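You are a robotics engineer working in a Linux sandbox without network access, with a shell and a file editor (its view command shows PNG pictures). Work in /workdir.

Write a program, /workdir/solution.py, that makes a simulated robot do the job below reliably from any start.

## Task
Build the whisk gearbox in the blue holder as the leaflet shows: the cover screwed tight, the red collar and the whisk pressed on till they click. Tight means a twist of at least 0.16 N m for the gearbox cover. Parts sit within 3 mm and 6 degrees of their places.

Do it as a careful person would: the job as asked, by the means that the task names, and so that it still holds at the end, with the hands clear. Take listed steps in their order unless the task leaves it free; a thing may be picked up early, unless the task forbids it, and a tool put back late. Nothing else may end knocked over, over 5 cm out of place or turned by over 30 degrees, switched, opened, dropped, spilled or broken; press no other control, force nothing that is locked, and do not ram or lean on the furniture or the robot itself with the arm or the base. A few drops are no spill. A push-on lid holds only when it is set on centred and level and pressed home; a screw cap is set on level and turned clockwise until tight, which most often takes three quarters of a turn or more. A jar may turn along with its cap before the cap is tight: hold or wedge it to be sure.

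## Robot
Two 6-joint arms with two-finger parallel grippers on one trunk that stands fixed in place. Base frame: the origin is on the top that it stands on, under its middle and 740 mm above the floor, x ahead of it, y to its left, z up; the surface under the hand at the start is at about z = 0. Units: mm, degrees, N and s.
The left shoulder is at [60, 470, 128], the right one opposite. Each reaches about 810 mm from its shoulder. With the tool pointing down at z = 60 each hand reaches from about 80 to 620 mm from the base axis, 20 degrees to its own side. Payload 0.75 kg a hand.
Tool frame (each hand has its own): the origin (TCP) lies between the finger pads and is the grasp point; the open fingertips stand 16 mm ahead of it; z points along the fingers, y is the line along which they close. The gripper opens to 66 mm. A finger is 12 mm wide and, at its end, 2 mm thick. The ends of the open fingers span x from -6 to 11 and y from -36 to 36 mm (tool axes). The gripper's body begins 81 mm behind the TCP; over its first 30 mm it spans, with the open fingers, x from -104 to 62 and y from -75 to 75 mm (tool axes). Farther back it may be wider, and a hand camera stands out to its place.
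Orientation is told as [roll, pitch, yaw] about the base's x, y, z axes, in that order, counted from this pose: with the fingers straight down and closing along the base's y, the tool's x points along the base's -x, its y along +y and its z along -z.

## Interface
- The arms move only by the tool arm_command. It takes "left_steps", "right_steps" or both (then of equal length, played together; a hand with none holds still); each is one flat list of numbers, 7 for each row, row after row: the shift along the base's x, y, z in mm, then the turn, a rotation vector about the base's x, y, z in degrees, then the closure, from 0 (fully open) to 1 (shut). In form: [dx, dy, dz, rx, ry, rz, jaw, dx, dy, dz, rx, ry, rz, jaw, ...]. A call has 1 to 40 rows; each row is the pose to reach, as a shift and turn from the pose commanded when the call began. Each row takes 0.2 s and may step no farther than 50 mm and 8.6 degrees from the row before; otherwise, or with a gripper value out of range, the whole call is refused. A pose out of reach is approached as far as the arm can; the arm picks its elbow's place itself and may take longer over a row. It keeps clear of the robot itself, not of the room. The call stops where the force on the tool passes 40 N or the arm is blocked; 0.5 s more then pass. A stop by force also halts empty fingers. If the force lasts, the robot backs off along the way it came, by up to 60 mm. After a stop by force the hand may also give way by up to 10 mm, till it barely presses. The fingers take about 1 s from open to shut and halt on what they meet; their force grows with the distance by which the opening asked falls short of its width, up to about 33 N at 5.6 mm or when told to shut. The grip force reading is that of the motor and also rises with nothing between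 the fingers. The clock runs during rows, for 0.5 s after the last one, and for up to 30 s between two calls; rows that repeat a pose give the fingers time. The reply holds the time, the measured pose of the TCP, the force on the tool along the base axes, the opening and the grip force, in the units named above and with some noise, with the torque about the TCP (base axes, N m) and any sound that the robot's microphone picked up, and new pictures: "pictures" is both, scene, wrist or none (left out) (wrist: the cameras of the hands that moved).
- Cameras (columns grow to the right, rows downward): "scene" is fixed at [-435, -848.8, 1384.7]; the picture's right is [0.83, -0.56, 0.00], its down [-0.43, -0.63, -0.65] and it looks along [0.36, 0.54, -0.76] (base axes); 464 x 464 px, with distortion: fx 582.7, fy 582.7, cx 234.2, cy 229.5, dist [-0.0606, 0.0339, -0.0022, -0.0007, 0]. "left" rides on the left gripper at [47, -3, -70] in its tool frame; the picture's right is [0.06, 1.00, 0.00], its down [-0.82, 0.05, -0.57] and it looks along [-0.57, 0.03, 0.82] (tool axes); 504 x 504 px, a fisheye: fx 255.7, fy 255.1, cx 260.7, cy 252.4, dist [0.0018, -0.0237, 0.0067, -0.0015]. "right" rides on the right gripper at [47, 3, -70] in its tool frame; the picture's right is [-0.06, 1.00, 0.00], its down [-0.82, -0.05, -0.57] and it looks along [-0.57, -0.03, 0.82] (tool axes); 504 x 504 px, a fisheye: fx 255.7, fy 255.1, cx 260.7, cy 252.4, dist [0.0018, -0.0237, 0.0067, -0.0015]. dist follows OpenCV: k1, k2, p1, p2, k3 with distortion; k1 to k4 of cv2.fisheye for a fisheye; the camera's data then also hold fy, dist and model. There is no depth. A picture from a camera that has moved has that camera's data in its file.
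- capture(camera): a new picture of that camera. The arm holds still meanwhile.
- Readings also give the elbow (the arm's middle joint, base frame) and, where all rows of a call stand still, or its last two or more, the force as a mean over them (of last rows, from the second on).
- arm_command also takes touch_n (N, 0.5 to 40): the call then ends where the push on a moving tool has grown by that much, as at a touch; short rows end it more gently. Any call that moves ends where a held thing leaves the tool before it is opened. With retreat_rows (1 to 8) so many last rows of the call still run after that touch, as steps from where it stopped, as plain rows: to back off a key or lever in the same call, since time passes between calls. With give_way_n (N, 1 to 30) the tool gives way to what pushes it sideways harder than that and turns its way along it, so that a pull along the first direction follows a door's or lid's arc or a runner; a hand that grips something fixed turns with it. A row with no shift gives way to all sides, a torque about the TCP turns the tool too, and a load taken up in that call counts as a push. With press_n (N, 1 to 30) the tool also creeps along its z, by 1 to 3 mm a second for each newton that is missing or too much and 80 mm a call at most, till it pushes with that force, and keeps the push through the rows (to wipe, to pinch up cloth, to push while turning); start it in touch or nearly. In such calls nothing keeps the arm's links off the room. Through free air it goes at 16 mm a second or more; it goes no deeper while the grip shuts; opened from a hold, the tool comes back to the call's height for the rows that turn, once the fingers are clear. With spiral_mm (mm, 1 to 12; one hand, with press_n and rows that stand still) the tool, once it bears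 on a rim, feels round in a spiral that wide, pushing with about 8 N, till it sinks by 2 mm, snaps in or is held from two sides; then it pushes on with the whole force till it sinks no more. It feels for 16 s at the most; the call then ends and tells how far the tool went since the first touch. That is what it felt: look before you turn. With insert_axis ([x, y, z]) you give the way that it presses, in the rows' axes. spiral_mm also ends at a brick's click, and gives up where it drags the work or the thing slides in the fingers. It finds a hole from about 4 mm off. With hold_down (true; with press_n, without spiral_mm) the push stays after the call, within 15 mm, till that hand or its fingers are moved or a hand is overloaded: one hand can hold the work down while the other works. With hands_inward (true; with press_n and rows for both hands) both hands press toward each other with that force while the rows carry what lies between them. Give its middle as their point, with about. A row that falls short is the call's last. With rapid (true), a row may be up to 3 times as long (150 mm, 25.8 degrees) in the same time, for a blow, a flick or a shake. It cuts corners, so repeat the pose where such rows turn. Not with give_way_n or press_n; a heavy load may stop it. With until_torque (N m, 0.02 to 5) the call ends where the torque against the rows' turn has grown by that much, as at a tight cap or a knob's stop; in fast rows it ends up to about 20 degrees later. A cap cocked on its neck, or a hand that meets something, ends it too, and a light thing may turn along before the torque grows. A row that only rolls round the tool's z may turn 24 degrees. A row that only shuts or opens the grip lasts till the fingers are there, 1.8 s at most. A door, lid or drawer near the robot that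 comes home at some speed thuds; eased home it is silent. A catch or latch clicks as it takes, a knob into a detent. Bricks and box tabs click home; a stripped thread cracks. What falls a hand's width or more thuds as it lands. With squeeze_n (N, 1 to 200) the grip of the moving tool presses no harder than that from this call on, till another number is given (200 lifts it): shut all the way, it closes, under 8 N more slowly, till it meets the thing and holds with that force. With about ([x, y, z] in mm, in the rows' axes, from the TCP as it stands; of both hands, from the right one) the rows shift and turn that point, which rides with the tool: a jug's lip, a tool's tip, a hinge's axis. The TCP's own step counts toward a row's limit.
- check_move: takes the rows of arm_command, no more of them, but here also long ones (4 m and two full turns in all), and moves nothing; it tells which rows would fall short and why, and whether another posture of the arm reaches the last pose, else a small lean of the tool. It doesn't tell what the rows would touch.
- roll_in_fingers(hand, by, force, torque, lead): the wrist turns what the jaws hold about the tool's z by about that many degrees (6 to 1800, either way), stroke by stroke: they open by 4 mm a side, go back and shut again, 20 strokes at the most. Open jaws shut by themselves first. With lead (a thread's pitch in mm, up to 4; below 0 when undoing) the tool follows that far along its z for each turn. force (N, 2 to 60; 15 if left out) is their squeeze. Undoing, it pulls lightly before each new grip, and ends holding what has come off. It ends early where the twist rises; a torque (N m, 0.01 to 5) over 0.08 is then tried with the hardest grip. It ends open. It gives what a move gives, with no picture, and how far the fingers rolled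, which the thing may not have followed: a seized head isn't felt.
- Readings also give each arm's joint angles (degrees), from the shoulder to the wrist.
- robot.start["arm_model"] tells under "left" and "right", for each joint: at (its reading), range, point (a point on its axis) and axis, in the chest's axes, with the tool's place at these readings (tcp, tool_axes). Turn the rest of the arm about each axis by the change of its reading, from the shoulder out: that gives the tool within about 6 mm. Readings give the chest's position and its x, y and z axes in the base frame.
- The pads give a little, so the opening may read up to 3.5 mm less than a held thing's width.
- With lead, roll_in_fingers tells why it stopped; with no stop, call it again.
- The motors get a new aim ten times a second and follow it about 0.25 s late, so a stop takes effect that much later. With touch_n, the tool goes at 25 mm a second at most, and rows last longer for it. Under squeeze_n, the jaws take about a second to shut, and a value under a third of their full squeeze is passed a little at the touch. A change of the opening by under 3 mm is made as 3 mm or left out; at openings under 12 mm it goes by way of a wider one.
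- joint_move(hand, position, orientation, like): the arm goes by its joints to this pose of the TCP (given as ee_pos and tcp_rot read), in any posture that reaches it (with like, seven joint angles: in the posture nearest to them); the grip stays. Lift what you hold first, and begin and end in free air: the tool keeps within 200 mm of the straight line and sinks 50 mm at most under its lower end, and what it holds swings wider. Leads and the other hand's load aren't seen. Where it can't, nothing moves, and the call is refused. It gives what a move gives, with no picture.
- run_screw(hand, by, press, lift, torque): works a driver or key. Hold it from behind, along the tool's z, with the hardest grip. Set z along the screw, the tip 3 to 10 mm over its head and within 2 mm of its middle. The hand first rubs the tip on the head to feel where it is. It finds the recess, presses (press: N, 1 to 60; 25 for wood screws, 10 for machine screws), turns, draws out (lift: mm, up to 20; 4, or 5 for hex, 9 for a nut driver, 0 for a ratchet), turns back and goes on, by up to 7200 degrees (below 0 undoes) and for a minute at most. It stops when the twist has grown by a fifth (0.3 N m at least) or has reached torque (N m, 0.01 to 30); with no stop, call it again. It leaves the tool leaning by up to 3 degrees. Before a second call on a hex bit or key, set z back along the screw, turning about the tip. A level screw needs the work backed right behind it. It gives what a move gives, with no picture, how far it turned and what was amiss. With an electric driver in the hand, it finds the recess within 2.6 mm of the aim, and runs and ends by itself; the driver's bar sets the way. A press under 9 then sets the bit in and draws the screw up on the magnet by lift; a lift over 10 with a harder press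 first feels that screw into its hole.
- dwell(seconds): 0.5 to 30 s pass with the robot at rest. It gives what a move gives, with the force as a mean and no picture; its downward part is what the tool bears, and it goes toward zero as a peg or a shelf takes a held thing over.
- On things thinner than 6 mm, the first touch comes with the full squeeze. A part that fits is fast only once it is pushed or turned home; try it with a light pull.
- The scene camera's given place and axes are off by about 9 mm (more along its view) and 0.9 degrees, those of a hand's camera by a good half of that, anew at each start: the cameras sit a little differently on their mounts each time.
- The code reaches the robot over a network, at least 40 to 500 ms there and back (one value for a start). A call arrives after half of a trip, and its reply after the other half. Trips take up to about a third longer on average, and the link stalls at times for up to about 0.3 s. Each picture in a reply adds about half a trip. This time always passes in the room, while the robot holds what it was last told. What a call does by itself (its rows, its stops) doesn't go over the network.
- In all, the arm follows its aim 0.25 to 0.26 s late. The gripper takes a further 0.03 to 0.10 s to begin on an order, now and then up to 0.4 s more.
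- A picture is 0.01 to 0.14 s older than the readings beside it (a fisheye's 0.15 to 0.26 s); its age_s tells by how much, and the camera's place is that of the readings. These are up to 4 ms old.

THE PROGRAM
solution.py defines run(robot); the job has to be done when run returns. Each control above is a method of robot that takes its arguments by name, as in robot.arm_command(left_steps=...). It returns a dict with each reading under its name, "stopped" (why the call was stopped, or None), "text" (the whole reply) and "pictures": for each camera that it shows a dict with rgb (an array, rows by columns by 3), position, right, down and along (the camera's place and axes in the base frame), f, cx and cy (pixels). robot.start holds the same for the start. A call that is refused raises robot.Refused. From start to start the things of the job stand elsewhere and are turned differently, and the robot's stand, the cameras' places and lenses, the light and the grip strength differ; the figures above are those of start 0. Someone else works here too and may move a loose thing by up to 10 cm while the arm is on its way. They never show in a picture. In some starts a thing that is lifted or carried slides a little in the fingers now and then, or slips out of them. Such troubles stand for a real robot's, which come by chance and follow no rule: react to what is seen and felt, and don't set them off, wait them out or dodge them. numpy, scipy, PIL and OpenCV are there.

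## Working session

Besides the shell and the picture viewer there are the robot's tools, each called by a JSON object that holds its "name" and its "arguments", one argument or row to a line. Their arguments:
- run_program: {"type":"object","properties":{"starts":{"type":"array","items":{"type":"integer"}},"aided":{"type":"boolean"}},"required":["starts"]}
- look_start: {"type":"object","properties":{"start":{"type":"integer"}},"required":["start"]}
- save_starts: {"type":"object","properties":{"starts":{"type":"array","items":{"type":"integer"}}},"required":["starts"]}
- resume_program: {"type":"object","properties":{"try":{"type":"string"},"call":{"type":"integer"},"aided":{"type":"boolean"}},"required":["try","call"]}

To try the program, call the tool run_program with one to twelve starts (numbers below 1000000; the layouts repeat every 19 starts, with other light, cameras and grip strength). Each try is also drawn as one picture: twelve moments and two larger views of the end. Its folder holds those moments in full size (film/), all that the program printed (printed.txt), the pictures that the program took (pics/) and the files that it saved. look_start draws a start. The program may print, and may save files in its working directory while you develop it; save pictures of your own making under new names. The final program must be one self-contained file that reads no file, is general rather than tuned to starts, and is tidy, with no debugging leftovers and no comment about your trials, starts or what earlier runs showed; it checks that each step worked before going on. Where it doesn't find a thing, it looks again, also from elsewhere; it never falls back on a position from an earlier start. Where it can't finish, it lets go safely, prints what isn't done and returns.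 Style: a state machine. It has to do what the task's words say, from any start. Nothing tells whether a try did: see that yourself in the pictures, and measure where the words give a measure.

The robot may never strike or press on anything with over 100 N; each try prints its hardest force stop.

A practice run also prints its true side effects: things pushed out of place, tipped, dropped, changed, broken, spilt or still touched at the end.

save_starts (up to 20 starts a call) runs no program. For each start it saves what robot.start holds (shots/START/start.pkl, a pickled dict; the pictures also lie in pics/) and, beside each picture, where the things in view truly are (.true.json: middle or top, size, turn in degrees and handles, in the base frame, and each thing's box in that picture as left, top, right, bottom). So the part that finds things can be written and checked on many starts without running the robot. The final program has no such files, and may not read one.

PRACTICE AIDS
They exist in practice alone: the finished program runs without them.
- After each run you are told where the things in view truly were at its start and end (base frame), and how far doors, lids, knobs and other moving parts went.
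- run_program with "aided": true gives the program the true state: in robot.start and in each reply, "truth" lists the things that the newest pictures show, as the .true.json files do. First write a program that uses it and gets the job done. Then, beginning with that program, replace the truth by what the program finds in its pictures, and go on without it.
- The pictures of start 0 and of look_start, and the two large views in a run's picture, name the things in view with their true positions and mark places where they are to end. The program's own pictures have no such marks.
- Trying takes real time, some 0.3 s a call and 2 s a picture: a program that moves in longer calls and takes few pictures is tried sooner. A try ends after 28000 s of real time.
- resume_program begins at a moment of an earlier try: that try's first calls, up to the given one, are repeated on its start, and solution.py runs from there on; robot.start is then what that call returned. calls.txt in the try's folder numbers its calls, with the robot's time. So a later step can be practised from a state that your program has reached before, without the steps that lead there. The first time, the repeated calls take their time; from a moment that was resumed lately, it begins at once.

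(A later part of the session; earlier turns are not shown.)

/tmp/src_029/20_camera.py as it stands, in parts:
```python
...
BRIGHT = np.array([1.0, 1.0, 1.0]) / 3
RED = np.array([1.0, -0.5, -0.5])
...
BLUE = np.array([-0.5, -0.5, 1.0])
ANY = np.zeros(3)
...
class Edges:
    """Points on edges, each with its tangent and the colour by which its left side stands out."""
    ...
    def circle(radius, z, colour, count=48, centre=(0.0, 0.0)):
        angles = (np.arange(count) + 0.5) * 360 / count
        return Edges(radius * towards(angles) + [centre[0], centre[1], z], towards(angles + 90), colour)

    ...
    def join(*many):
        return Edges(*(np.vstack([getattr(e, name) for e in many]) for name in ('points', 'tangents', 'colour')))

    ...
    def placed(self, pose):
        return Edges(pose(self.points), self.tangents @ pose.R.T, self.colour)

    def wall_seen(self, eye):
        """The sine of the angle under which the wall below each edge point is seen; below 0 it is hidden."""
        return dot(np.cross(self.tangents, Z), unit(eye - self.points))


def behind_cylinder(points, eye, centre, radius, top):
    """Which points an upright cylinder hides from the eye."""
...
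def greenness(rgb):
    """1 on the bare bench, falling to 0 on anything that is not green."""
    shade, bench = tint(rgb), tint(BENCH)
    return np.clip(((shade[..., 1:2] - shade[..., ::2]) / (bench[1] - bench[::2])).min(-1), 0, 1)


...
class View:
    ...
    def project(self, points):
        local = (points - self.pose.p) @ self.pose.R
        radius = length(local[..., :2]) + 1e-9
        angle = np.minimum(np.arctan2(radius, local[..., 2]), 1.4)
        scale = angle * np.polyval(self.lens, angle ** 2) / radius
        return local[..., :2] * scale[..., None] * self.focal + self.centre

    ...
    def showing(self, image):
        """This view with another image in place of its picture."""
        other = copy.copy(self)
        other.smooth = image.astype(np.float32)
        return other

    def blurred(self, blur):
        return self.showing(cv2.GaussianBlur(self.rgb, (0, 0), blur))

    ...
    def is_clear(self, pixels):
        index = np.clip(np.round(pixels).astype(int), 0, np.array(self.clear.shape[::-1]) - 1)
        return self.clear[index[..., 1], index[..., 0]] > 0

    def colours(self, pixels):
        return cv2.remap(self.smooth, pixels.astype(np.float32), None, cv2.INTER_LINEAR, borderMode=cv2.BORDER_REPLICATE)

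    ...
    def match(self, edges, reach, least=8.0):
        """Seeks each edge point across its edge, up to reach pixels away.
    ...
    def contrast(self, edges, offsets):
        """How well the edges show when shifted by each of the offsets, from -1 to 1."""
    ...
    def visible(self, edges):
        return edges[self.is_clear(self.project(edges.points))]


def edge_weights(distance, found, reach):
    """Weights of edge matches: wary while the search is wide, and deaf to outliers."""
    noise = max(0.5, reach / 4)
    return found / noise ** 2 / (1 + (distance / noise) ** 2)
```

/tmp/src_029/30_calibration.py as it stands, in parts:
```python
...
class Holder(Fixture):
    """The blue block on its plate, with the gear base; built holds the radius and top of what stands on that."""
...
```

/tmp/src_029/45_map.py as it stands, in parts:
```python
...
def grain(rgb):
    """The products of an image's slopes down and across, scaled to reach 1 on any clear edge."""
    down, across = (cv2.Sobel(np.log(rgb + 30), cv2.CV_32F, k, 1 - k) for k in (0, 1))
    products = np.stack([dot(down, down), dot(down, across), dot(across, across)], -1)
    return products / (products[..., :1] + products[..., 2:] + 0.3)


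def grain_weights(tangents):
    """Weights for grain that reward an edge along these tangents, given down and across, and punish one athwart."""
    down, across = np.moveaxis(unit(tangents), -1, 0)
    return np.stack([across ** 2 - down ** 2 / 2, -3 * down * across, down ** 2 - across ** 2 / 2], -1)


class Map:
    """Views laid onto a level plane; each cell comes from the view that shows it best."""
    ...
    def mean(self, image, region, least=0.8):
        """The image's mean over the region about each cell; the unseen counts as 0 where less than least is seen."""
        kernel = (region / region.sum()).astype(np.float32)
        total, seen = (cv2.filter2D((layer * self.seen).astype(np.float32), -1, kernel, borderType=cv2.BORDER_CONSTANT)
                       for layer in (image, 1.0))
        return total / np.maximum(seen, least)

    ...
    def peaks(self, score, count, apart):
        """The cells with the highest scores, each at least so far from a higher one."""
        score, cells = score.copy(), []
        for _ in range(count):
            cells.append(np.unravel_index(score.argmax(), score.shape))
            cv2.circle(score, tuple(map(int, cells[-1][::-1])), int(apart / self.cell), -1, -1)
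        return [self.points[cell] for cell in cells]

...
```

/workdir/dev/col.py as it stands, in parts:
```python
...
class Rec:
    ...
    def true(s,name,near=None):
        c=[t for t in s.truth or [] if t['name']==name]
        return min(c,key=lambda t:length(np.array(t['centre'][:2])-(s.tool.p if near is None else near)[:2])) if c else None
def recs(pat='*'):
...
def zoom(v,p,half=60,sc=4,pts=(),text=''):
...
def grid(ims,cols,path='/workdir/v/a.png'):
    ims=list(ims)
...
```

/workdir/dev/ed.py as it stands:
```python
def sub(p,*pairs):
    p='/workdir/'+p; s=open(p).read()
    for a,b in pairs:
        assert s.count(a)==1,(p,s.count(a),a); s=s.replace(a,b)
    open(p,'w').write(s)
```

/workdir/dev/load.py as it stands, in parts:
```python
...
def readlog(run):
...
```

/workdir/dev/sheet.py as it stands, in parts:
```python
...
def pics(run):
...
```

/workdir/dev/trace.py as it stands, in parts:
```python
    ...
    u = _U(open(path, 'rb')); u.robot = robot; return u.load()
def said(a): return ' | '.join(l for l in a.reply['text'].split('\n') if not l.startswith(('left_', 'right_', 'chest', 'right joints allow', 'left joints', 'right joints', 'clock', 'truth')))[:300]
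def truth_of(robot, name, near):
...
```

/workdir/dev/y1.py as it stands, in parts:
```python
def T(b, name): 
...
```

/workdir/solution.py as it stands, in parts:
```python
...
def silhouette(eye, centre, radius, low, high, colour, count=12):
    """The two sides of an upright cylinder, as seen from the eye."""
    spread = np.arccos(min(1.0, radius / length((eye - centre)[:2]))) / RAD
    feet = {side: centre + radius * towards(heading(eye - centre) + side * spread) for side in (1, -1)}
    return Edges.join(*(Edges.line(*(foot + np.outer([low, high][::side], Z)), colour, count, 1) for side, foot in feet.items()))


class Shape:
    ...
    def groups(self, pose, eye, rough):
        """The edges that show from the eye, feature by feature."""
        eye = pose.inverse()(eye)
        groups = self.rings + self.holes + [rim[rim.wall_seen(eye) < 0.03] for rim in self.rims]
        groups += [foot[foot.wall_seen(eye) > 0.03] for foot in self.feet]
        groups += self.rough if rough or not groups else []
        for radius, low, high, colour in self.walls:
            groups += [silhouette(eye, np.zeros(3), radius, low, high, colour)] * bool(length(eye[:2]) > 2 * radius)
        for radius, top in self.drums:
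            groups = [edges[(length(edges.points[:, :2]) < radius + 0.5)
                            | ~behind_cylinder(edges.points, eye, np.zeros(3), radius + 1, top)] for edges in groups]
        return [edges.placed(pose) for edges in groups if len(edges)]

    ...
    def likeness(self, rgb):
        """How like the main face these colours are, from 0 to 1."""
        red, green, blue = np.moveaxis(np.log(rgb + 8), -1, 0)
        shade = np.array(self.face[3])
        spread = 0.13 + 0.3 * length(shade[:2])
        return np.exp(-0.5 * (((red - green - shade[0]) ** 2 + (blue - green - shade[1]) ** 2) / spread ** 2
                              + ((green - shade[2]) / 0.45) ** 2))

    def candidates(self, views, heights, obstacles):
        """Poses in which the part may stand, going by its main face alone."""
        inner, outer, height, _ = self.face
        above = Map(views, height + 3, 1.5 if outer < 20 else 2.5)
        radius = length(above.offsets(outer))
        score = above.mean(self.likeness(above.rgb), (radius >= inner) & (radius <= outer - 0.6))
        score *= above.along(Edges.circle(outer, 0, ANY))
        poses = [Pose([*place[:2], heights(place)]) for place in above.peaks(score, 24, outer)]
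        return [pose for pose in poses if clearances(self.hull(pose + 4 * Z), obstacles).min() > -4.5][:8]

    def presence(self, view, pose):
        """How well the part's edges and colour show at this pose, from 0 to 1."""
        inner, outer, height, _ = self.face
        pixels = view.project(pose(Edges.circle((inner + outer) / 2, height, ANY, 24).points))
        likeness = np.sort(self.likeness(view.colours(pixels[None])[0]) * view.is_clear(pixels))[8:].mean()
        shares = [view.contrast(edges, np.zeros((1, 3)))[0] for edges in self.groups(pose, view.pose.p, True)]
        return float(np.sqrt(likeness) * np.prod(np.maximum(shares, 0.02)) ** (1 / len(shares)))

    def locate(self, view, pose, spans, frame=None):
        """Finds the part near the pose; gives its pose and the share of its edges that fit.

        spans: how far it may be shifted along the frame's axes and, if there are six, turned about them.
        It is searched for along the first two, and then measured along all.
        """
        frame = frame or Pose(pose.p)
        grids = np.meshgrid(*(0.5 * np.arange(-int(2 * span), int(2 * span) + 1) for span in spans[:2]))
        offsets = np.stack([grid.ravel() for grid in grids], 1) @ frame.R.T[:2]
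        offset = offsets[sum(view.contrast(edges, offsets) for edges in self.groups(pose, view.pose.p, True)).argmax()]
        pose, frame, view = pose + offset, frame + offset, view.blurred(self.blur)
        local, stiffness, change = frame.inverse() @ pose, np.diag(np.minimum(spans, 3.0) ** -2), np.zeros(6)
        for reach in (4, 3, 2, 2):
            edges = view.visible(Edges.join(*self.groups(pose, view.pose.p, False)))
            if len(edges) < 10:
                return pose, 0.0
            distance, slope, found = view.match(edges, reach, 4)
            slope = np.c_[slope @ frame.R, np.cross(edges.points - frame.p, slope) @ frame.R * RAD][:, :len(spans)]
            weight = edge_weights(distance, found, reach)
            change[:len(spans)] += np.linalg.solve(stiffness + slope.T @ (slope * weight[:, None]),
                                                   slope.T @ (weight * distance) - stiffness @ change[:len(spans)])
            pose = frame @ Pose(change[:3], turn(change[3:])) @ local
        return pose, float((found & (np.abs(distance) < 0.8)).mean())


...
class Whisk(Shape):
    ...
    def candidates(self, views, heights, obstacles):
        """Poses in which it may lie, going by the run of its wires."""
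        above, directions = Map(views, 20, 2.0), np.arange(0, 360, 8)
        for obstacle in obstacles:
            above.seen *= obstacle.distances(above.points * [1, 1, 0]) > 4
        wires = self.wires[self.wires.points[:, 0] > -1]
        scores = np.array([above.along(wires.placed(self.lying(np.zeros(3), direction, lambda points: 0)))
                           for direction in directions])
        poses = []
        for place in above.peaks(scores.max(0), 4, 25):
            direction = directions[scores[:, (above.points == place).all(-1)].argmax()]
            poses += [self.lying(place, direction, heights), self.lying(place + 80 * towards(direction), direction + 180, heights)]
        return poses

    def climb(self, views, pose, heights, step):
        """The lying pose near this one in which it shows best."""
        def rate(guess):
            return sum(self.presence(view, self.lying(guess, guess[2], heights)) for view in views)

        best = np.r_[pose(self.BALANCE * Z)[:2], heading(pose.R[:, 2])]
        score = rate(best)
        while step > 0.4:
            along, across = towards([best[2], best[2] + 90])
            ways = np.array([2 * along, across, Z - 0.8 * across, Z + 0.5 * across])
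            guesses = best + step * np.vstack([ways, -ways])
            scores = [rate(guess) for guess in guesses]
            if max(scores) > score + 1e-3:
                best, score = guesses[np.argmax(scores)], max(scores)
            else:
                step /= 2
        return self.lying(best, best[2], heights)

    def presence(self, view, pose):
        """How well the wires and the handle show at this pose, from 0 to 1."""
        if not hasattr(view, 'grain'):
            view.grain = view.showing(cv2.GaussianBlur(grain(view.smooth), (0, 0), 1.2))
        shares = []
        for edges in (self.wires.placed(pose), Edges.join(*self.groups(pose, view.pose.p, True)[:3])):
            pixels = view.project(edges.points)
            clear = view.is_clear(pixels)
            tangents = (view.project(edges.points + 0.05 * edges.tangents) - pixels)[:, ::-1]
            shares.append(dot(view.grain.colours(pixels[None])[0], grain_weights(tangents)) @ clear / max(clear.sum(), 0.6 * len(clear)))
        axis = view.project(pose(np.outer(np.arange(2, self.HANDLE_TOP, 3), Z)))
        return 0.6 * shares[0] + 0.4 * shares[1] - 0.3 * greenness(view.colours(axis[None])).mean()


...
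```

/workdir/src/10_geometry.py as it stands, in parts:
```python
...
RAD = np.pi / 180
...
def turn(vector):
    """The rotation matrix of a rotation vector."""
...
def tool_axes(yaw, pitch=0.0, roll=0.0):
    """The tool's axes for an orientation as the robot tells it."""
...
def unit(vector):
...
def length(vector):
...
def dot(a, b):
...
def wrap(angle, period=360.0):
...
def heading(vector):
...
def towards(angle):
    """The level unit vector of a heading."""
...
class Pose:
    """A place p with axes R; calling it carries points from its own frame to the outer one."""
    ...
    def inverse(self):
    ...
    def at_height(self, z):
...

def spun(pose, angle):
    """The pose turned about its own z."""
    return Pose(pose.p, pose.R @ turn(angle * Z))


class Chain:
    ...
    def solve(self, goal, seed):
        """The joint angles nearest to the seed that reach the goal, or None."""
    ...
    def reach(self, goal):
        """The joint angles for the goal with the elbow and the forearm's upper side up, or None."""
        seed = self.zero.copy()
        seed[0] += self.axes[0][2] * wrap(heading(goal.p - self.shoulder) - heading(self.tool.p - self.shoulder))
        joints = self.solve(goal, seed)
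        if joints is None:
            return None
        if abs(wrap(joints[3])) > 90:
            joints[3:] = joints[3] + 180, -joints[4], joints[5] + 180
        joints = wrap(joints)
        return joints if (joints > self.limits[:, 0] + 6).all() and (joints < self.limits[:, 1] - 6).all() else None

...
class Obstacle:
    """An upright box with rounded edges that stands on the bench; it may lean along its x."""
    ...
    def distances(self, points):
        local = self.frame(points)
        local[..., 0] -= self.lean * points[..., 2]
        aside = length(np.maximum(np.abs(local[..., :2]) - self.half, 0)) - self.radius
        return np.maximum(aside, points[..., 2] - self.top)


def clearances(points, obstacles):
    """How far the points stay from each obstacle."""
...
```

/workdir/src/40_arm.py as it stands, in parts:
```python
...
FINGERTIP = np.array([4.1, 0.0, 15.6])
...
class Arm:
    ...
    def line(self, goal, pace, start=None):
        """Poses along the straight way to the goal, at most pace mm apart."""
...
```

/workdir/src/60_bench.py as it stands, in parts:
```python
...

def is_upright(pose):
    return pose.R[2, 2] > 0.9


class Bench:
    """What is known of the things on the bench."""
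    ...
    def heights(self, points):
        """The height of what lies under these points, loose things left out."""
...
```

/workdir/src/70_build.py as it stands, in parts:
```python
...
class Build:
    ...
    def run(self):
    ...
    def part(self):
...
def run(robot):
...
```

View /workdir/v/a.png

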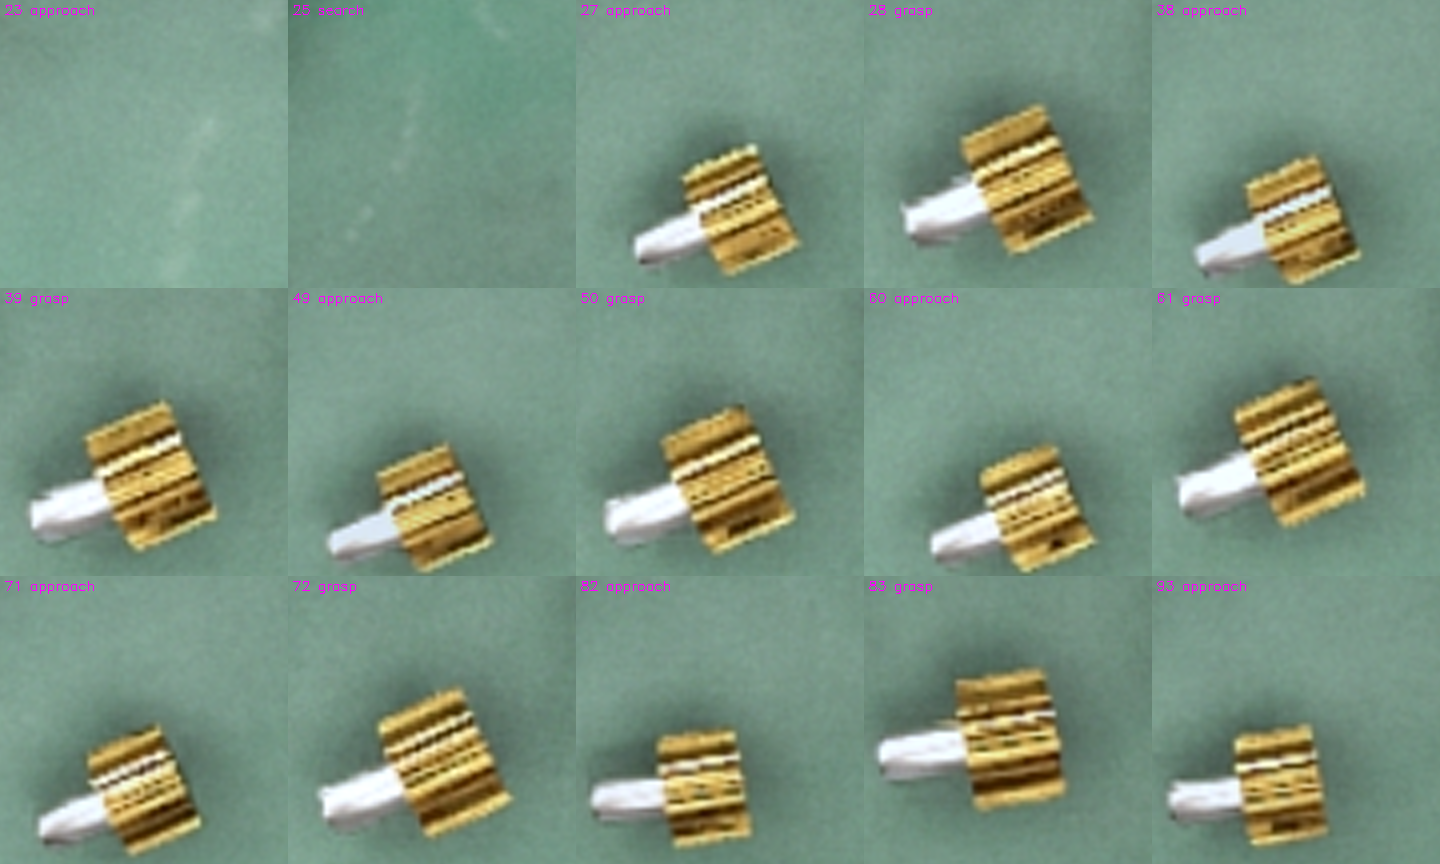

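```bash
cd /workdir; cp -r src /tmp/src_031; python - <<'E'
import sys; sys.path.insert(0,'dev')
from ed import sub
sub('src/10_geometry.py',
("""        aside = length(np.maximum(np.abs(local[..., :2]) - self.half, 0)) - self.radius
""","""        beyond = np.abs(local[..., :2]) - self.half
        aside = length(np.maximum(beyond, 0)) + np.minimum(beyond.max(-1), 0) - self.radius
"""),
('''with the elbow and the forearm's upper side up, or None."""''','''with the elbow up and the wrist bent its usual way, or None."""'''),
("if abs(wrap(joints[3])) > 90:","if wrap(joints[4]) < 0:"),
("def spun(pose, angle):",'''def is_upright(pose):
    return pose.R[2, 2] > 0.9


def spun(pose, angle):'''))
sub('src/60_bench.py',("def is_upright(pose):\n    return pose.R[2, 2] > 0.9\n\n\n",""))
E
cat > src/50_parts.py <<'E'
# ---------------------------------------------------------------- parts

def silhouette(eye, centre, radius, low, high, colour, count=12):
    """The two sides of an upright cylinder, as seen from the eye."""
    spread = np.arccos(min(1.0, radius / length((eye - centre)[:2]))) / RAD
    feet = {side: centre + radius * towards(heading(eye - centre) + side * spread) for side in (1, -1)}
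    return Edges.join(*(Edges.line(*(foot + np.outer([low, high][::side], Z)), colour, count, 1) for side, foot in feet.items()))


def pin_outlines(eye, pins):
    """The outlines of the deck's pins, as seen from the eye."""
    outlines = []
    for pin in pins:
        foot, cap = Edges.circle(1.9, 16, ANY, 12, pin), Edges.circle(1.7, 25, ANY, 12, pin)
        outlines += [foot[foot.wall_seen(eye) > 0], cap[cap.wall_seen(eye) < 0.1]]
        outlines += [silhouette(eye, pin, 1.9, 15.5, 25, ANY, 6)] if length((eye - pin)[:2]) > 15 else []
    return Edges.join(*outlines)


def by_pins(view, pose, span):
    """The deck's pose, turned by up to span degrees so that its x points to a pin."""
    eye, angles = pose.inverse()(view.pose.p), np.arange(-span, span, 1.0)
    scores = [view.contrast(pin_outlines(eye, Holder.PINS @ turn(angle * Z).T).placed(pose), np.zeros((1, 3)))[0] for angle in angles]
    return spun(pose, angles[np.convolve(scores, np.hanning(9), 'same').argmax()])


class Shape:
    """A round part that stands with its foot at z = 0.

    drums: radius and top of its stacked cylinders; face: inner and outer radius, height and shade of its main face;
    rings: circles that show all round; rims: circles that show only where the wall below them is hidden;
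    feet: the same, where the wall above them shows; rough: circles too ragged to measure by;
    walls: radius, bottom, top and colour of sides that show against the bench; pins: where pins stand on it.
    """

    def __init__(self, drums, face, rings=(), rims=(), feet=(), rough=(), walls=(), pins=(), blur=0.6):
        self.drums, self.face, self.walls, self.pins, self.blur = drums, face, walls, pins, blur
        self.rings, self.rims, self.feet, self.rough = ([Edges.circle(*circle) for circle in group]
                                                        for group in (rings, rims, feet, rough))
        self.radius, self.height = max(radius for radius, _ in drums), drums[-1][1]

    def groups(self, pose, eye, rough):
        """The edges that show from the eye, feature by feature."""
        eye = pose.inverse()(eye)
        groups = self.rings + [rim[rim.wall_seen(eye) < 0.03] for rim in self.rims]
        groups += [foot[foot.wall_seen(eye) > 0.03] for foot in self.feet] + (self.rough if rough else [])
        groups += [pin_outlines(eye, self.pins)] if len(self.pins) else []
        for radius, low, high, colour in self.walls:
            groups += [silhouette(eye, np.zeros(3), radius, low, high, colour)] * bool(length(eye[:2]) > 2 * radius)
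        for radius, top in self.drums:
            groups = [edges[(length(edges.points[:, :2]) < radius + 0.5)
                            | ~behind_cylinder(edges.points, eye, np.zeros(3), radius + 1, top)] for edges in groups]
        return [edges.placed(pose) for edges in groups if len(edges)]

    def hull(self, pose):
        feet = [0.0] + [top for _, top in self.drums]
        return pose(np.vstack([Edges.circle(radius + 1, z, ANY, 16).points
                               for (radius, top), foot in zip(self.drums, feet) for z in (foot, top)]))

    def obstacles(self, pose):
        return [Obstacle(pose, pose.p[2] + top, radius=radius) for radius, top in self.drums]

    def resting(self, place, direction, heights):
        """The pose in which it rests at the place; heights gives what lies below."""
        return Pose(place, turn(direction * Z)).at_height(heights(place))

    def likeness(self, rgb):
        """How like the main face these colours are, from 0 to 1."""
        red, green, blue = np.moveaxis(np.log(rgb + 8), -1, 0)
        shade = np.array(self.face[3])
        spread = 0.13 + 0.3 * length(shade[:2])
        return np.exp(-0.5 * (((red - green - shade[0]) ** 2 + (blue - green - shade[1]) ** 2) / spread ** 2
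                              + ((green - shade[2]) / 0.45) ** 2))

    def candidates(self, views, heights, obstacles):
        """Poses in which the part may stand, going by its main face alone."""
        inner, outer, height, _ = self.face
        above = Map(views, height + 3, 1.5 if outer < 20 else 2.5)
        radius = length(above.offsets(outer))
        score = above.mean(self.likeness(above.rgb), (radius >= inner) & (radius <= outer - 0.6))
        score *= above.along(Edges.circle(outer, 0, ANY))
        poses = [self.resting(place, 0, heights) for place in above.peaks(score, 24, outer)]
        return [pose for pose in poses if clearances(self.hull(pose + 4 * Z), obstacles).min() > -4.5][:8]

    def colouring(self, view, pose):
        """How well the main face's colour shows at this pose, from 0 to 1."""
        inner, outer, height, _ = self.face
        pixels = view.project(pose(Edges.circle((inner + outer) / 2, height, ANY, 24).points))
        return np.sort(self.likeness(view.colours(pixels[None])[0]) * view.is_clear(pixels))[8:].mean()

    def presence(self, view, pose):
        """How well the part's edges and colour show at this pose, from 0 to 1."""
        shares = [view.contrast(edges, np.zeros((1, 3)))[0] for edges in self.groups(pose, view.pose.p, True)]
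        return float(np.sqrt(self.colouring(view, pose)) * np.prod(np.maximum(shares, 0.02)) ** (1 / len(shares)))

    def refit(self, view, pose, heights, span):
        """The pose within about span of this one in which the part rests in the view."""
        return self.locate(view, pose, (span, span, 0.1))[0]

    def locate(self, view, pose, spans, frame=None):
        """Finds the part near the pose; gives its pose and the share of its edges that fit.

        spans: how far it may be shifted along the frame's axes and, if there are six, turned about them.
        It is searched for along the first two, and then measured along all.
        """
        frame = frame or Pose(pose.p)
        grids = np.meshgrid(*(0.5 * np.arange(-int(2 * span), int(2 * span) + 1) for span in spans[:2]))
        offsets = np.stack([grid.ravel() for grid in grids], 1) @ frame.R.T[:2]
        scores = sum(view.contrast(edges, offsets) for edges in self.groups(pose, view.pose.p, True))
        offset = offsets[(scores - 1e-4 * length(offsets)).argmax()]
        pose, frame, view = pose + offset, frame + offset, view.blurred(self.blur)
        local, stiffness, change = frame.inverse() @ pose, np.diag(np.minimum(spans, 3.0) ** -2), np.zeros(6)
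        for reach in (4, 3, 2, 2):
            edges = view.visible(Edges.join(*self.groups(pose, view.pose.p, False)))
            if len(edges) < 10:
                return pose, 0.0
            distance, slope, found = view.match(edges, reach, 4)
            slope = np.c_[slope @ frame.R, np.cross(edges.points - frame.p, slope) @ frame.R * RAD][:, :len(spans)]
            weight = edge_weights(distance, found, reach)
            change[:len(spans)] += np.linalg.solve(stiffness + slope.T @ (slope * weight[:, None]),
                                                   slope.T @ (weight * distance) - stiffness @ change[:len(spans)])
            pose = frame @ Pose(change[:3], turn(change[3:])) @ local
        return pose, float((found & (np.abs(distance) < 0.8)).mean())


class Rod(Shape):
    """A slim round part that may lie on its side; its z runs from its tip.

    PROFILE: places along it and its radii there; BALANCE: the place where its weight acts;
    SIDES: radius, start, end, colour and number of points of the stretches whose sides show;
    STEPS: radius, place, colour and number of points of their ends; SLACK: how far a rough fit may be off along it.
    """

    PROFILE = BALANCE = SIDES = STEPS = SLACK = None

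    def radii(self, along):
        return np.interp(along, *self.PROFILE)

    def hull(self, pose):
        return pose(np.vstack([Edges.circle(radius + 1, z, ANY, 8).points for z, radius in self.PROFILE.T]))

    def obstacles(self, pose):
        along = np.arange(0, self.height - 3, 6.0)
        return [Obstacle(Pose(point), point[2] + radius, radius=radius + 1)
                for point, radius in zip(pose(np.outer(along, Z)), self.radii(along + 3))]

    def resting(self, place, direction, heights):
        """The pose in which it lies with its balance point over the place."""
        along = np.arange(0.5, self.height, 1.0)
        under = heights(place * (1 - Z) + np.outer(along - self.BALANCE, towards(direction))) + np.minimum(self.radii(along), 20.7)
        rises = np.arange(-14, 14.1, 0.25)
        balance = (under - np.outer(np.sin(rises * RAD), along - self.BALANCE)).max(1)
        axes = turn(direction * Z) @ turn((90 - rises[balance.argmin()]) * Y)
        return Pose([place[0], place[1], balance.min()], axes) + -self.BALANCE * axes[:, 2]

    def groups(self, pose, eye, rough):
        eye = pose.inverse()(eye)
        groups = [silhouette(eye, np.zeros(3), *side) for side in self.SIDES]
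        for radius, z, colour, count in self.STEPS:
            angles = heading(eye) + np.linspace(-55, 55, count)
            groups.append(Edges(radius * towards(angles) + z * Z, towards(angles + 90), colour))
        return [edges.placed(pose) for edges in groups]

    def climb(self, views, pose, heights, step):
        """The lying pose near this one in which it shows best."""
        def rate(guess):
            return sum(self.presence(view, self.resting(guess, guess[2], heights)) for view in views)

        best, swing = np.r_[pose(self.BALANCE * Z)[:2], heading(pose.R[:, 2])], 140 / self.height * Z
        score = rate(best)
        while step > 0.4:
            along, across = towards([best[2], best[2] + 90])
            ways = np.array([2 * along, across, swing - 0.8 * across, swing + 0.5 * across])
            guesses = best + step * np.vstack([ways, -ways])
            scores = [rate(guess) for guess in guesses]
            if max(scores) > score + 1e-3:
                best, score = guesses[np.argmax(scores)], max(scores)
            else:
                step /= 2
        return self.resting(best, best[2], heights)

    def refit(self, view, pose, heights, span):
        if is_upright(pose):
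            return self.locate(view, pose, (span / 2, span / 2, 0.5))[0]
        pose = self.climb([view], pose, heights, span / 4)
        frame = Pose(pose(0.3 * self.height * Z), pose.R @ turn(-90 * Y))
        return self.locate(view, pose, (self.SLACK, 2, 1, 0.01, 1, 2), frame)[0]


class FallenPinion(Rod):
    """The pinion on its side: a brass head on a steel shaft."""

    PROFILE, BALANCE, SLACK = np.array([[0, 9, 9, 18], [2.3, 2.3, 6.3, 6.3]]), 12.0, 2
    SIDES = ((2.2, 0, 8.5, ANY, 6), (6.1, 9, 18, RED, 6))
    STEPS = ((1.5, 0, ANY, 3), (6.0, 9, RED, 8), (6.0, 18, -RED, 8))

    def __init__(self):
        super().__init__([(2.5, 9), (6.3, 18)], (0, 7, 13.5, (0.2, -0.55, 5.1)))

    def candidates(self, views, heights, obstacles):
        """Poses in which it may lie, going by its colour and then by its edges."""
        above, poses = Map(views, 8, 1.5), []
        brass = above.mean(self.likeness(above.rgb), length(above.offsets(5)) < 5)
        for place in above.peaks(brass, 5, 12):
            view = min(views, key=lambda view: length(place - view.pose.p) / (0.1 + view.is_clear(view.project(place))))
            guesses = [self.resting(place - 1.5 * towards(direction), direction, heights) for direction in range(0, 360, 15)]
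            fits = [self.locate(view, guess, (3, 3, 0.1))[0] for guess in guesses]
            poses.append(max(fits, key=functools.partial(self.presence, view)))
        return poses

    def colouring(self, view, pose):
        head, shaft = (view.colours(view.project(pose(np.outer(np.arange(*span), Z)))[None]) for span in ((11, 17), (1, 6)))
        return self.likeness(head).mean() * (1 - np.maximum(greenness(shaft), self.likeness(shaft)).mean())


class Whisk(Rod):
    """The whisk, from the tip of the shank to the top of the balloon."""

    PROFILE = np.array([[0, 11, 11, 16, 16, 55, 55, 75, 95, 105, 114, 123, 131, 137, 139],
                        [2.4, 2.4, 5.0, 5.0, 6.85, 6.85, 4, 9.5, 17.5, 20.5, 21.5, 19.5, 14.5, 7, 1]])
    BALANCE, SLACK = 65.0, 18
    SIDES = ((2.4, 1, 11, ANY, 8), (5.0, 11, 16, ANY, 4), (6.85, 17, 48, ANY, 14))
    STEPS = ((1.9, 0, ANY, 5), (5.0, 11, ANY, 9), (6.4, 16, ANY, 11), (4.2, 55, ANY, 7))

    def __init__(self):
        super().__init__([(6.85, 55), (21.5, 139)], None)
        along = np.arange(60, 136, 4.0)
        wires = np.array([self.radii(along)[:, None] * towards(angle) + along[:, None] * Z for angle in range(0, 360, 36)])
        self.wires = Edges(wires.reshape(-1, 3), unit(np.gradient(wires, axis=1)).reshape(-1, 3), ANY)

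    def candidates(self, views, heights, obstacles):
        """Poses in which it may lie, going by the run of its wires."""
        above, directions = Map(views, 20, 2.0), np.arange(0, 360, 8)
        for obstacle in obstacles:
            above.seen *= obstacle.distances(above.points * [1, 1, 0]) > 4
        wires = self.wires[self.wires.points[:, 0] > -1]
        scores = np.array([above.along(wires.placed(self.resting(np.zeros(3), direction, lambda points: 0)))
                           for direction in directions])
        poses = []
        for place in above.peaks(scores.max(0), 4, 25):
            direction = directions[scores[:, (above.points == place).all(-1)].argmax()]
            poses += [self.resting(place, direction, heights), self.resting(place + 80 * towards(direction), direction + 180, heights)]
        return poses

    def presence(self, view, pose):
        """How well the wires and the handle show at this pose, from 0 to 1."""
        if not hasattr(view, 'grain'):
            view.grain = view.showing(cv2.GaussianBlur(grain(view.smooth), (0, 0), 1.2))
        shares = []
        for edges in (self.wires.placed(pose), Edges.join(*self.groups(pose, view.pose.p, True)[:3])):
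            pixels = view.project(edges.points)
            clear = view.is_clear(pixels)
            tangents = (view.project(edges.points + 0.05 * edges.tangents) - pixels)[:, ::-1]
            shares.append(dot(view.grain.colours(pixels[None])[0], grain_weights(tangents)) @ clear / max(clear.sum(), 0.6 * len(clear)))
        axis = view.project(pose(np.outer(np.arange(2, 55, 3), Z)))
        return 0.6 * shares[0] + 0.4 * shares[1] - 0.3 * greenness(view.colours(axis[None])).mean()
E
cat > src/55_whisk.py <<'E'
LEANS = {lean: (lean / (10 if lean > 0 else 13)) ** 2 for lean in (0, 12, -12, 24, -24, 38, -38)}


class Part:
    """What is known beforehand of one kind of part.

    shape: how it looks standing loose; fallen: how it looks on its side, if it can fall;
    seated: the features to measure it by in the build, if others go onto it;
    width, grip: where the fingertips take it, as its width there and the height above its foot;
    meet, seat, release: the height of its foot where it first meets the build, where it is home and where it is let go;
    leans: the angles between its axis and the fingers at which it can be held, each with its cost;
    depth: how far the fingertips pass the grip.
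    """

    def __init__(self, name, shape, width, grip, meet, seat, release=None, leans=LEANS, depth=0, fallen=None, seated=None):
        self.name, self.shape, self.fallen, self.width, self.grip = name, shape, fallen, width, grip
        self.meet, self.seat, self.release, self.leans, self.depth = meet, seat, release or seat, leans, depth
        self.seated = Shape(shape.drums, shape.face, **seated) if seated else shape

    def held(self, lean):
        """Its pose in the tool frame when it is held at this lean."""
        axes = tool_axes(0, -lean).T
        grip = max(self.grip, 2.5 + 5 * np.sin(abs(lean) * RAD))
        return Pose(FINGERTIP - self.depth * Z - grip * axes[:, 2], axes)


PINION = Part('brass pinion', Shape(
    [(2.5, 9), (6.3, 18)], (0, 5.7, 18, (0.2, -0.55, 5.1)),
    rings=[(5.7, 18, RED + BRIGHT)], blur=1.8), 12, 13, 36, 27, release=32,
    leans={**LEANS, -45: 12, -52: 14, -68: 30, -84: 30, 80: 30, 64: 30}, fallen=FallenPinion())
WHITE_PLANET = Part('white planet gear', Shape(
    [(7.6, 9)], (2.8, 6.8, 9, (0, 0.03, 5.5)),
    rings=[(2.05, 9, -BRIGHT, 24)], rough=[(6.9, 9, BRIGHT + RED)]), 13, 2.5, 46, 36)
BELL = Part('yellow bell gear', Shape(
    [(22.5, 12), (6.3, 26)], (9, 22.5, 12, (0.1, -0.6, 5.35)),
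    rims=[(22.5, 12, -BLUE, 72)]), 45, 5.5, 46, 36)
DECK = Part('pin deck', Shape(
    [(25.6, 16)], (9, 25.6, 16, (0, 0.04, 5.2)),
    rings=[(6.8, 16, -BRIGHT, 36)], rims=[(25.6, 16, ANY, 72)]), 51, 7, 52, 36,
    seated=dict(rims=[(25.6, 16, ANY, 72)], pins=Holder.PINS))
BLACK_PLANET = Part('black planet gear', Shape(
    [(7.6, 9)], (2.8, 6.8, 9, (-0.08, 0.15, 4.25)),
    rims=[(6.9, 9, -BRIGHT)], feet=[(6.9, 0, -BRIGHT)], blur=1.8), 13, 2.5, 62, 52)
SPINDLE = Part('spindle gear', Shape(
    [(22.5, 12), (4.9, 40)], (9, 22.5, 12, (0, 0.04, 5.45)),
    rings=[(3.0, 40, -BRIGHT, 24)], rims=[(22.5, 12, ANY, 72)], walls=[(4.9, 14, 38, -BRIGHT)]), 45, 4.5, 62, 53,
    seated=dict(rings=[(21.95, 12, BRIGHT, 90)], feet=[(4.9, 12, -BRIGHT, 36)]))
BUSH = Part('brass bush', Shape(
    [(7.7, 9)], (5.2, 7.7, 9, (0.08, -0.38, 5.15)),
    rings=[(7.7, 9, BRIGHT - BLUE), (5.2, 9, BLUE - BRIGHT, 32)]), 15, 2.5, 93, 65)
BEARING = Part('spindle bearing', Shape(
    [(11.7, 8)], (5.5, 11.2, 8, (-0.02, 0.05, 4.7)),
    rings=[(10.2, 8, -BRIGHT), (7.2, 8, BRIGHT, 36), (5.3, 8, -BRIGHT, 32)]), 23, 2.5, 93, 74)
COVER = Part('gearbox cover', Shape(
    [(28.5, 42), (23, 51), (15, 59), (10.5, 68)], (0, 28.5, 42, (0.02, 0.03, 4.1)),
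    rings=[(5.2, 68, -3 * BRIGHT, 36)], rims=[(28.5, 42, -BRIGHT, 72)]), 57, 33, 52, 32)
COLLAR = Part('nose collar', Shape(
    [(14.6, 10.5)], (6.5, 14.6, 10.5, (0.95, 0.08, 4.5)),
    rings=[(5.8, 10.5, -RED, 36)], rims=[(14.6, 10.2, RED)], walls=[(14.6, 0, 8.5, RED)]), 29, 3, 94, 87)
WHISK = Part('wire whisk', Whisk(), 13.5, 28, 93, 87, leans={46: 3.0, 54: 0.5, 62: 0.0, 70: 0.5, 78: 2.0, 90: 10.0}, depth=4.5)

# The leaflet's steps: each part, and the pin that it goes on if it does not go on the axis.
STEPS = [(PINION, None), (WHITE_PLANET, 0), (WHITE_PLANET, 1), (WHITE_PLANET, 2), (BELL, None), (DECK, None),
         (BLACK_PLANET, 0), (BLACK_PLANET, 1), (BLACK_PLANET, 2), (SPINDLE, None), (BUSH, None), (BEARING, None),
         (COVER, None), (COLLAR, None), (WHISK, None)]
CARRIERS = {BLACK_PLANET: DECK, BUSH: SPINDLE, BEARING: SPINDLE, WHISK: COLLAR}
HOMES = {COVER: 26, COLLAR: 86, WHISK: 81}
PRESS_OPENINGS = {COLLAR: 17, WHISK: 12}
PARTS = list(dict.fromkeys(part for part, _ in STEPS))
E
git -C /workdir status >/dev/null 2>&1; mv src/55_whisk.py src/55_kit.py
cat > /tmp/a.py <<'E'
import sys,time; sys.path.insert(0,'/workdir/dev')
from col import *
ims=[]; F=PINION.fallen
for r in recs():
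    t=r.true('brass pinion')
    if not t or r.step or r.state not in('approach','grasp','search') or r.held or r.n>62: continue
    v=r.view(); p=np.array(t['centre'])
    if not v.is_clear(v.project(p)): continue
    H=lambda q:np.zeros(np.shape(q)[:-1])
    t0=time.time(); c=[q for q in F.candidates([v],H,[]) if length(q.p-p)<30]
    if not c: print(r.run,r.n,'none'); continue
    q=max((F.refit(v,q,H,4) for q in c),key=lambda q:F.presence(v,q))
    u=PINION.shape.refit(v,Pose(q([0,0,13.5])).at_height(0),H,12)
    print(r.run[4:],r.n,r.state,'tilt',t['tilt'],t['yaw'],'fallen %.2f'%F.presence(v,q),q([0,0,9]),round(heading(q.R[:,2])),'upright %.2f'%PINION.shape.presence(v,u),'dist',length(v.pose.p-p).round(),'elev',np.degrees(np.arcsin(unit(v.pose.p-p)[2])).round(),round(time.time()-t0,1))
    ims.append(zoom(v,q([0,0,9]),33,4,np.vstack([e.points for e in F.groups(q,v.pose.p,True)]),f'{r.run[4:]} {r.n} {F.presence(v,q):.2f}'))
grid(ims[:24],6)
E
python /tmp/a.py
```

```text
031_start1 22 none
031_start1 23 none
start11 25 search tilt 90 -24.0 fallen 0.41 [ 79.6  -64.56   6.88] -116 upright 0.88 dist 231.0 elev 57.0 1.3
start11 27 approach tilt 90 -24.0 fallen 0.64 [ 76.71 -62.25   7.99] -112 upright 0.59 dist 125.0 elev 71.0 1.3
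start11 28 grasp tilt 90 -24.0 fallen 0.68 [ 77.26 -62.18   6.66] -114 upright 0.65 dist 109.0 elev 76.0 1.3
start11 38 approach tilt 90 -24.0 fallen 0.39 [ 76.99 -62.58   7.01] -115 upright 0.76 dist 125.0 elev 71.0 1.4
start11 39 grasp tilt 90 -24.0 fallen 0.65 [ 76.45 -61.64   6.9 ] -117 upright 0.57 dist 109.0 elev 75.0 1.3
start11 49 approach tilt 90 -24.0 fallen 0.63 [ 75.18 -61.97   7.4 ] -112 upright 0.74 dist 126.0 elev 70.0 1.3
start11 50 grasp tilt 90 -24.0 fallen 0.71 [ 74.93 -61.15   7.25] -117 upright 0.51 dist 108.0 elev 75.0 1.3
start11 60 approach tilt 90 -24.0 fallen 0.59 [ 75.77 -62.27   8.02] -113 upright 0.74 dist 124.0 elev 70.0 1.2
start11 61 grasp tilt 90 -24.0 fallen 0.68 [ 76.42 -62.11   6.82] -117 upright 0.48 dist 108.0 elev 76.0 1.2
start17 24 approach tilt 0 -126.0 fallen 0.08 [ -8.13 233.57   6.63] -76 upright 0.80 dist 132.0 elev 76.0 1.3
start17 25 grasp tilt 0 -126.0 fallen 0.10 [ -2.59 231.41   6.16] -149 upright 0.78 dist 118.0 elev 78.0 1.3
031_start2 22 none
start2 23 grasp tilt 0 -139.0 fallen 0.09 [ 160.7  -145.12    6.36] -135 upright 0.87 dist 107.0 elev 75.0 1.2
start3 22 approach tilt 0 -71.0 fallen 0.12 [320.18 -43.98   7.01] -120 upright 0.76 dist 118.0 elev 70.0 1.3
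start3 23 grasp tilt 0 -71.0 fallen 0.10 [318.32 -43.42   6.74] -104 upright 0.71 dist 103.0 elev 73.0 1.2
031_start4 22 none
031_start4 23 none
```

View /workdir/v/a.png

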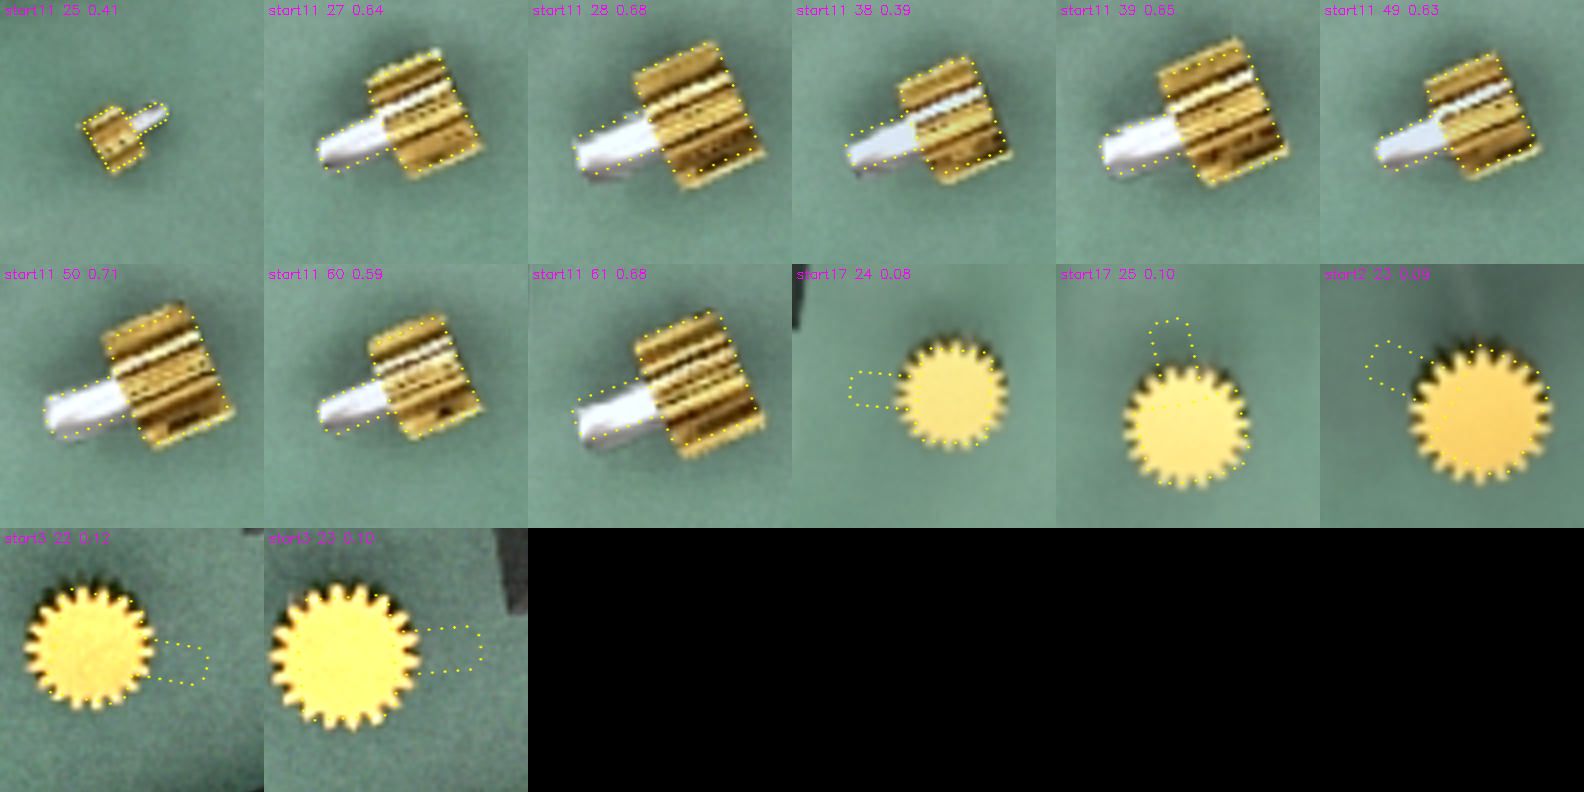

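```bash
cd /workdir; cat > /tmp/a.py <<'E'
import sys,re; sys.path.insert(0,'/workdir/dev')
from load import *
from collections import defaultdict
S=defaultdict(list)
for d in sorted(glob.glob('/workdir/runs/031*')):
    L=readlog(os.path.basename(d))
    for n,(name,k,o) in enumerate(L[1:],1):
        for l in (o.get('text') or o.get('refused') or '').split('\n'):
            if l.startswith(('left_','right_','chest','clock','truth')) or 'joints allow' in l: continue
            S[name+': '+re.sub(r'-?[\d.]+','#',l)[:170]].append(f'{d.split("start")[1]}/{n}')
for k,v in sorted(S.items()): print(len(v),k,v[:5])
E
python /tmp/a.py | cut -c1-290 | head -50; grep -n -A3 "reach_top no arm" runs/031_start1/out.txt | head -8 | cut -c1-200; sed -n '/^4[89][0-9] /p' runs/031_start1/moves.txt | cut -c1-170
```

```text
4 arm_command: heard: snap ['1/354', '2/305', '3/287', '4/390']
1 arm_command: heard: thud ['1/495']
1 arm_command: heard: thud, thud, thud ['3/330']
5 arm_command: right hand out of reach, approached as far as the arm can: row # (row #: joint # at its end (# is at the shoulder); short by # mm and # degrees) ['1/409', '1/411', '1/490', '1/492', '1/520']
12 arm_command: right hand out of reach, approached as far as the arm can: row # (row #: the arm can't take that pose from this posture; short by # mm and # degrees) ['1/362', '1/364', '1/473', '1/474', '1/475']
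2 arm_command: steps must be a list of # to # entries ['1/383', '1/387']
6 arm_command: stopped in row # (left hand): the torque grew by the amount asked; the commanded pose is now the measured one ['2/277', '2/282', '3/259', '3/264', '4/359']
2 arm_command: stopped in row # (right hand): the force on the tool passed its limit at # N (the readings are from after the stop); the commanded pose is now the measured one ['1/444', '2/318']
2 arm_command: stopped in row # (right hand): the torque grew by the amount asked; the commanded pose is now the measured one ['1/318', '1/323']
246 arm_command: stops so far: #, the hardest at # N ['1/444', '1/445', '1/446', '1/447', '1/448']
361 check_move: every row is in reach ['1/1', '1/3', '1/5', '1/7', '1/9']
1 check_move: left hand would fall short: row #, #, # (row #: the arm can't take that pose from this posture; short by # mm and # degrees; another posture of the arm reaches the last p ['3/295']
1 check_move: left hand would fall short: row #, #, #, # (row #: the arm can't take that pose from this posture; short by # mm and # degrees; another posture of the arm reaches the las ['3/294']
1 check_move: left hand would fall short: row #, #, #, #, #, #, # (row #: the arm can't take that pose from this posture; short by # mm and # degrees; another posture of the arm reache ['3/296']
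1 check_move: right hand would fall short: row # (row #: joint # at its end (# is at the shoulder); short by # mm and # degrees; another posture of the arm reaches the last pose) ['1/407']
2 check_move: right hand would fall short: row # (row #: the arm can't take that pose from this posture; short by # mm and # degrees; another posture of the arm reaches the last pose) ['1/470', '1/471']
199:492 TROUBLE in reach_top no arm can get there
200- 496 t1281.2 back_off   wire whisk   r op 38.7 F[0.6 1.6 3.5]  TRUE[313, -207, 34] z-13 tilt106 yaw-166 
201:496 TROUBLE in reach_top no arm can get there
202- 500 t1295.1 back_off   wire whisk   r op 20.5 F[1.1 0.8 3.2]  TRUE[313, -207, 34] z-13 tilt106 yaw-166 
203:500 TROUBLE in reach_top no arm can get there
204- 504 t1308.5 back_off   wire whisk   r op 20.5 F[1.3 1.2 3.7]  TRUE[313, -207, 34] z-13 tilt106 yaw-166 
205:504 TROUBLE in reach_top no arm can get there
206- 508 t1321.8 back_off   wire whisk   r op 20.5 F[0.9 0.3 3.5]  TRUE[313, -207, 34] z-13 tilt106 yaw-166 
480 r 17 goal [209.1 -49.5 246.6] err [ 21.7 -35.1  53.5  73.6 -17.  -16. ] F [ 0.7 -4.1 -0.5] op 22.1
481 r 9 goal [209.1 -49.5 239.6] err [ 21.4 -34.6  59.9  73.5 -17.1 -15.8] F [-1.1 -3.4  0.2] op 22.1
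482 r 9 goal [209.1 -49.5 239.6] err [ 21.7 -33.9  60.7  73.7 -17.3 -15.7] F [-0.4  0.4  0.5] op 21.8
483 r 9 goal [209.1 -49.5 239.6] err [ 22.4 -34.1  55.3  73.1 -17.3 -16.4] F [-0.3  1.   1.1] op 21.8
484 r 9 goal [209.1 -49.5 239.6] err [ 21.3 -33.3  51.2  72.7 -16.9 -16.1] F [0.  0.7 0.8] op 21.8
485 r 9 goal [209.1 -49.5 239.6] err [ 22.6 -33.4  45.9  72.1 -16.9 -16.2] F [-0.2  0.5  0.3] op 21.8
486 r 9 goal [209.1 -49.5 239.6] err [ 23.  -33.9  43.2  71.6 -17.1 -16.3] F [0.  0.2 0.1] op 21.8
487 r 9 goal [209.1 -49.5 239.6] err [ 22.2 -34.5  37.3  70.8 -17.2 -16.1] F [-0.7  0.4  0.6] op 21.8
488 r 15 goal [209.1 -49.5 271.6] err [ 22.2 -34.5   5.3  70.8 -17.1 -16.2] F [-1.1  1.8  1.6] op 21.8
490 r 1 goal [231.3 -84.  276.9] err [ 29.2 -34.8   8.8  66.5  -9.7 -18.7] F [-1.4 -4.   2.1] op 21.8
492 r 7 goal [ 243.1 -132.   265.2] err [17.5 13.5 20.4 -0.  -0.  -0. ] F [-2.9 -3.3  0.7] op 30.7
494 r 1 goal [ 261.4 -118.4  285.8] err [17.3 15.1 11.3 -0.9  0.3 -0.1] F [-0.5  0.9 -7.9] op 29.4
496 r 7 goal [ 261.1 -116.7  278.1] err [16.2 11.7 20.5  0.5 -0.1 -0.2] F [0.6 1.6 3.5] op 38.7
498 r 1 goal [ 276.6 -105.9  298.4] err [14.3 11.7  8.9 -0.6  0.4 -0.1] F [-0.5 -0.8 -6.4] op 11.5
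```

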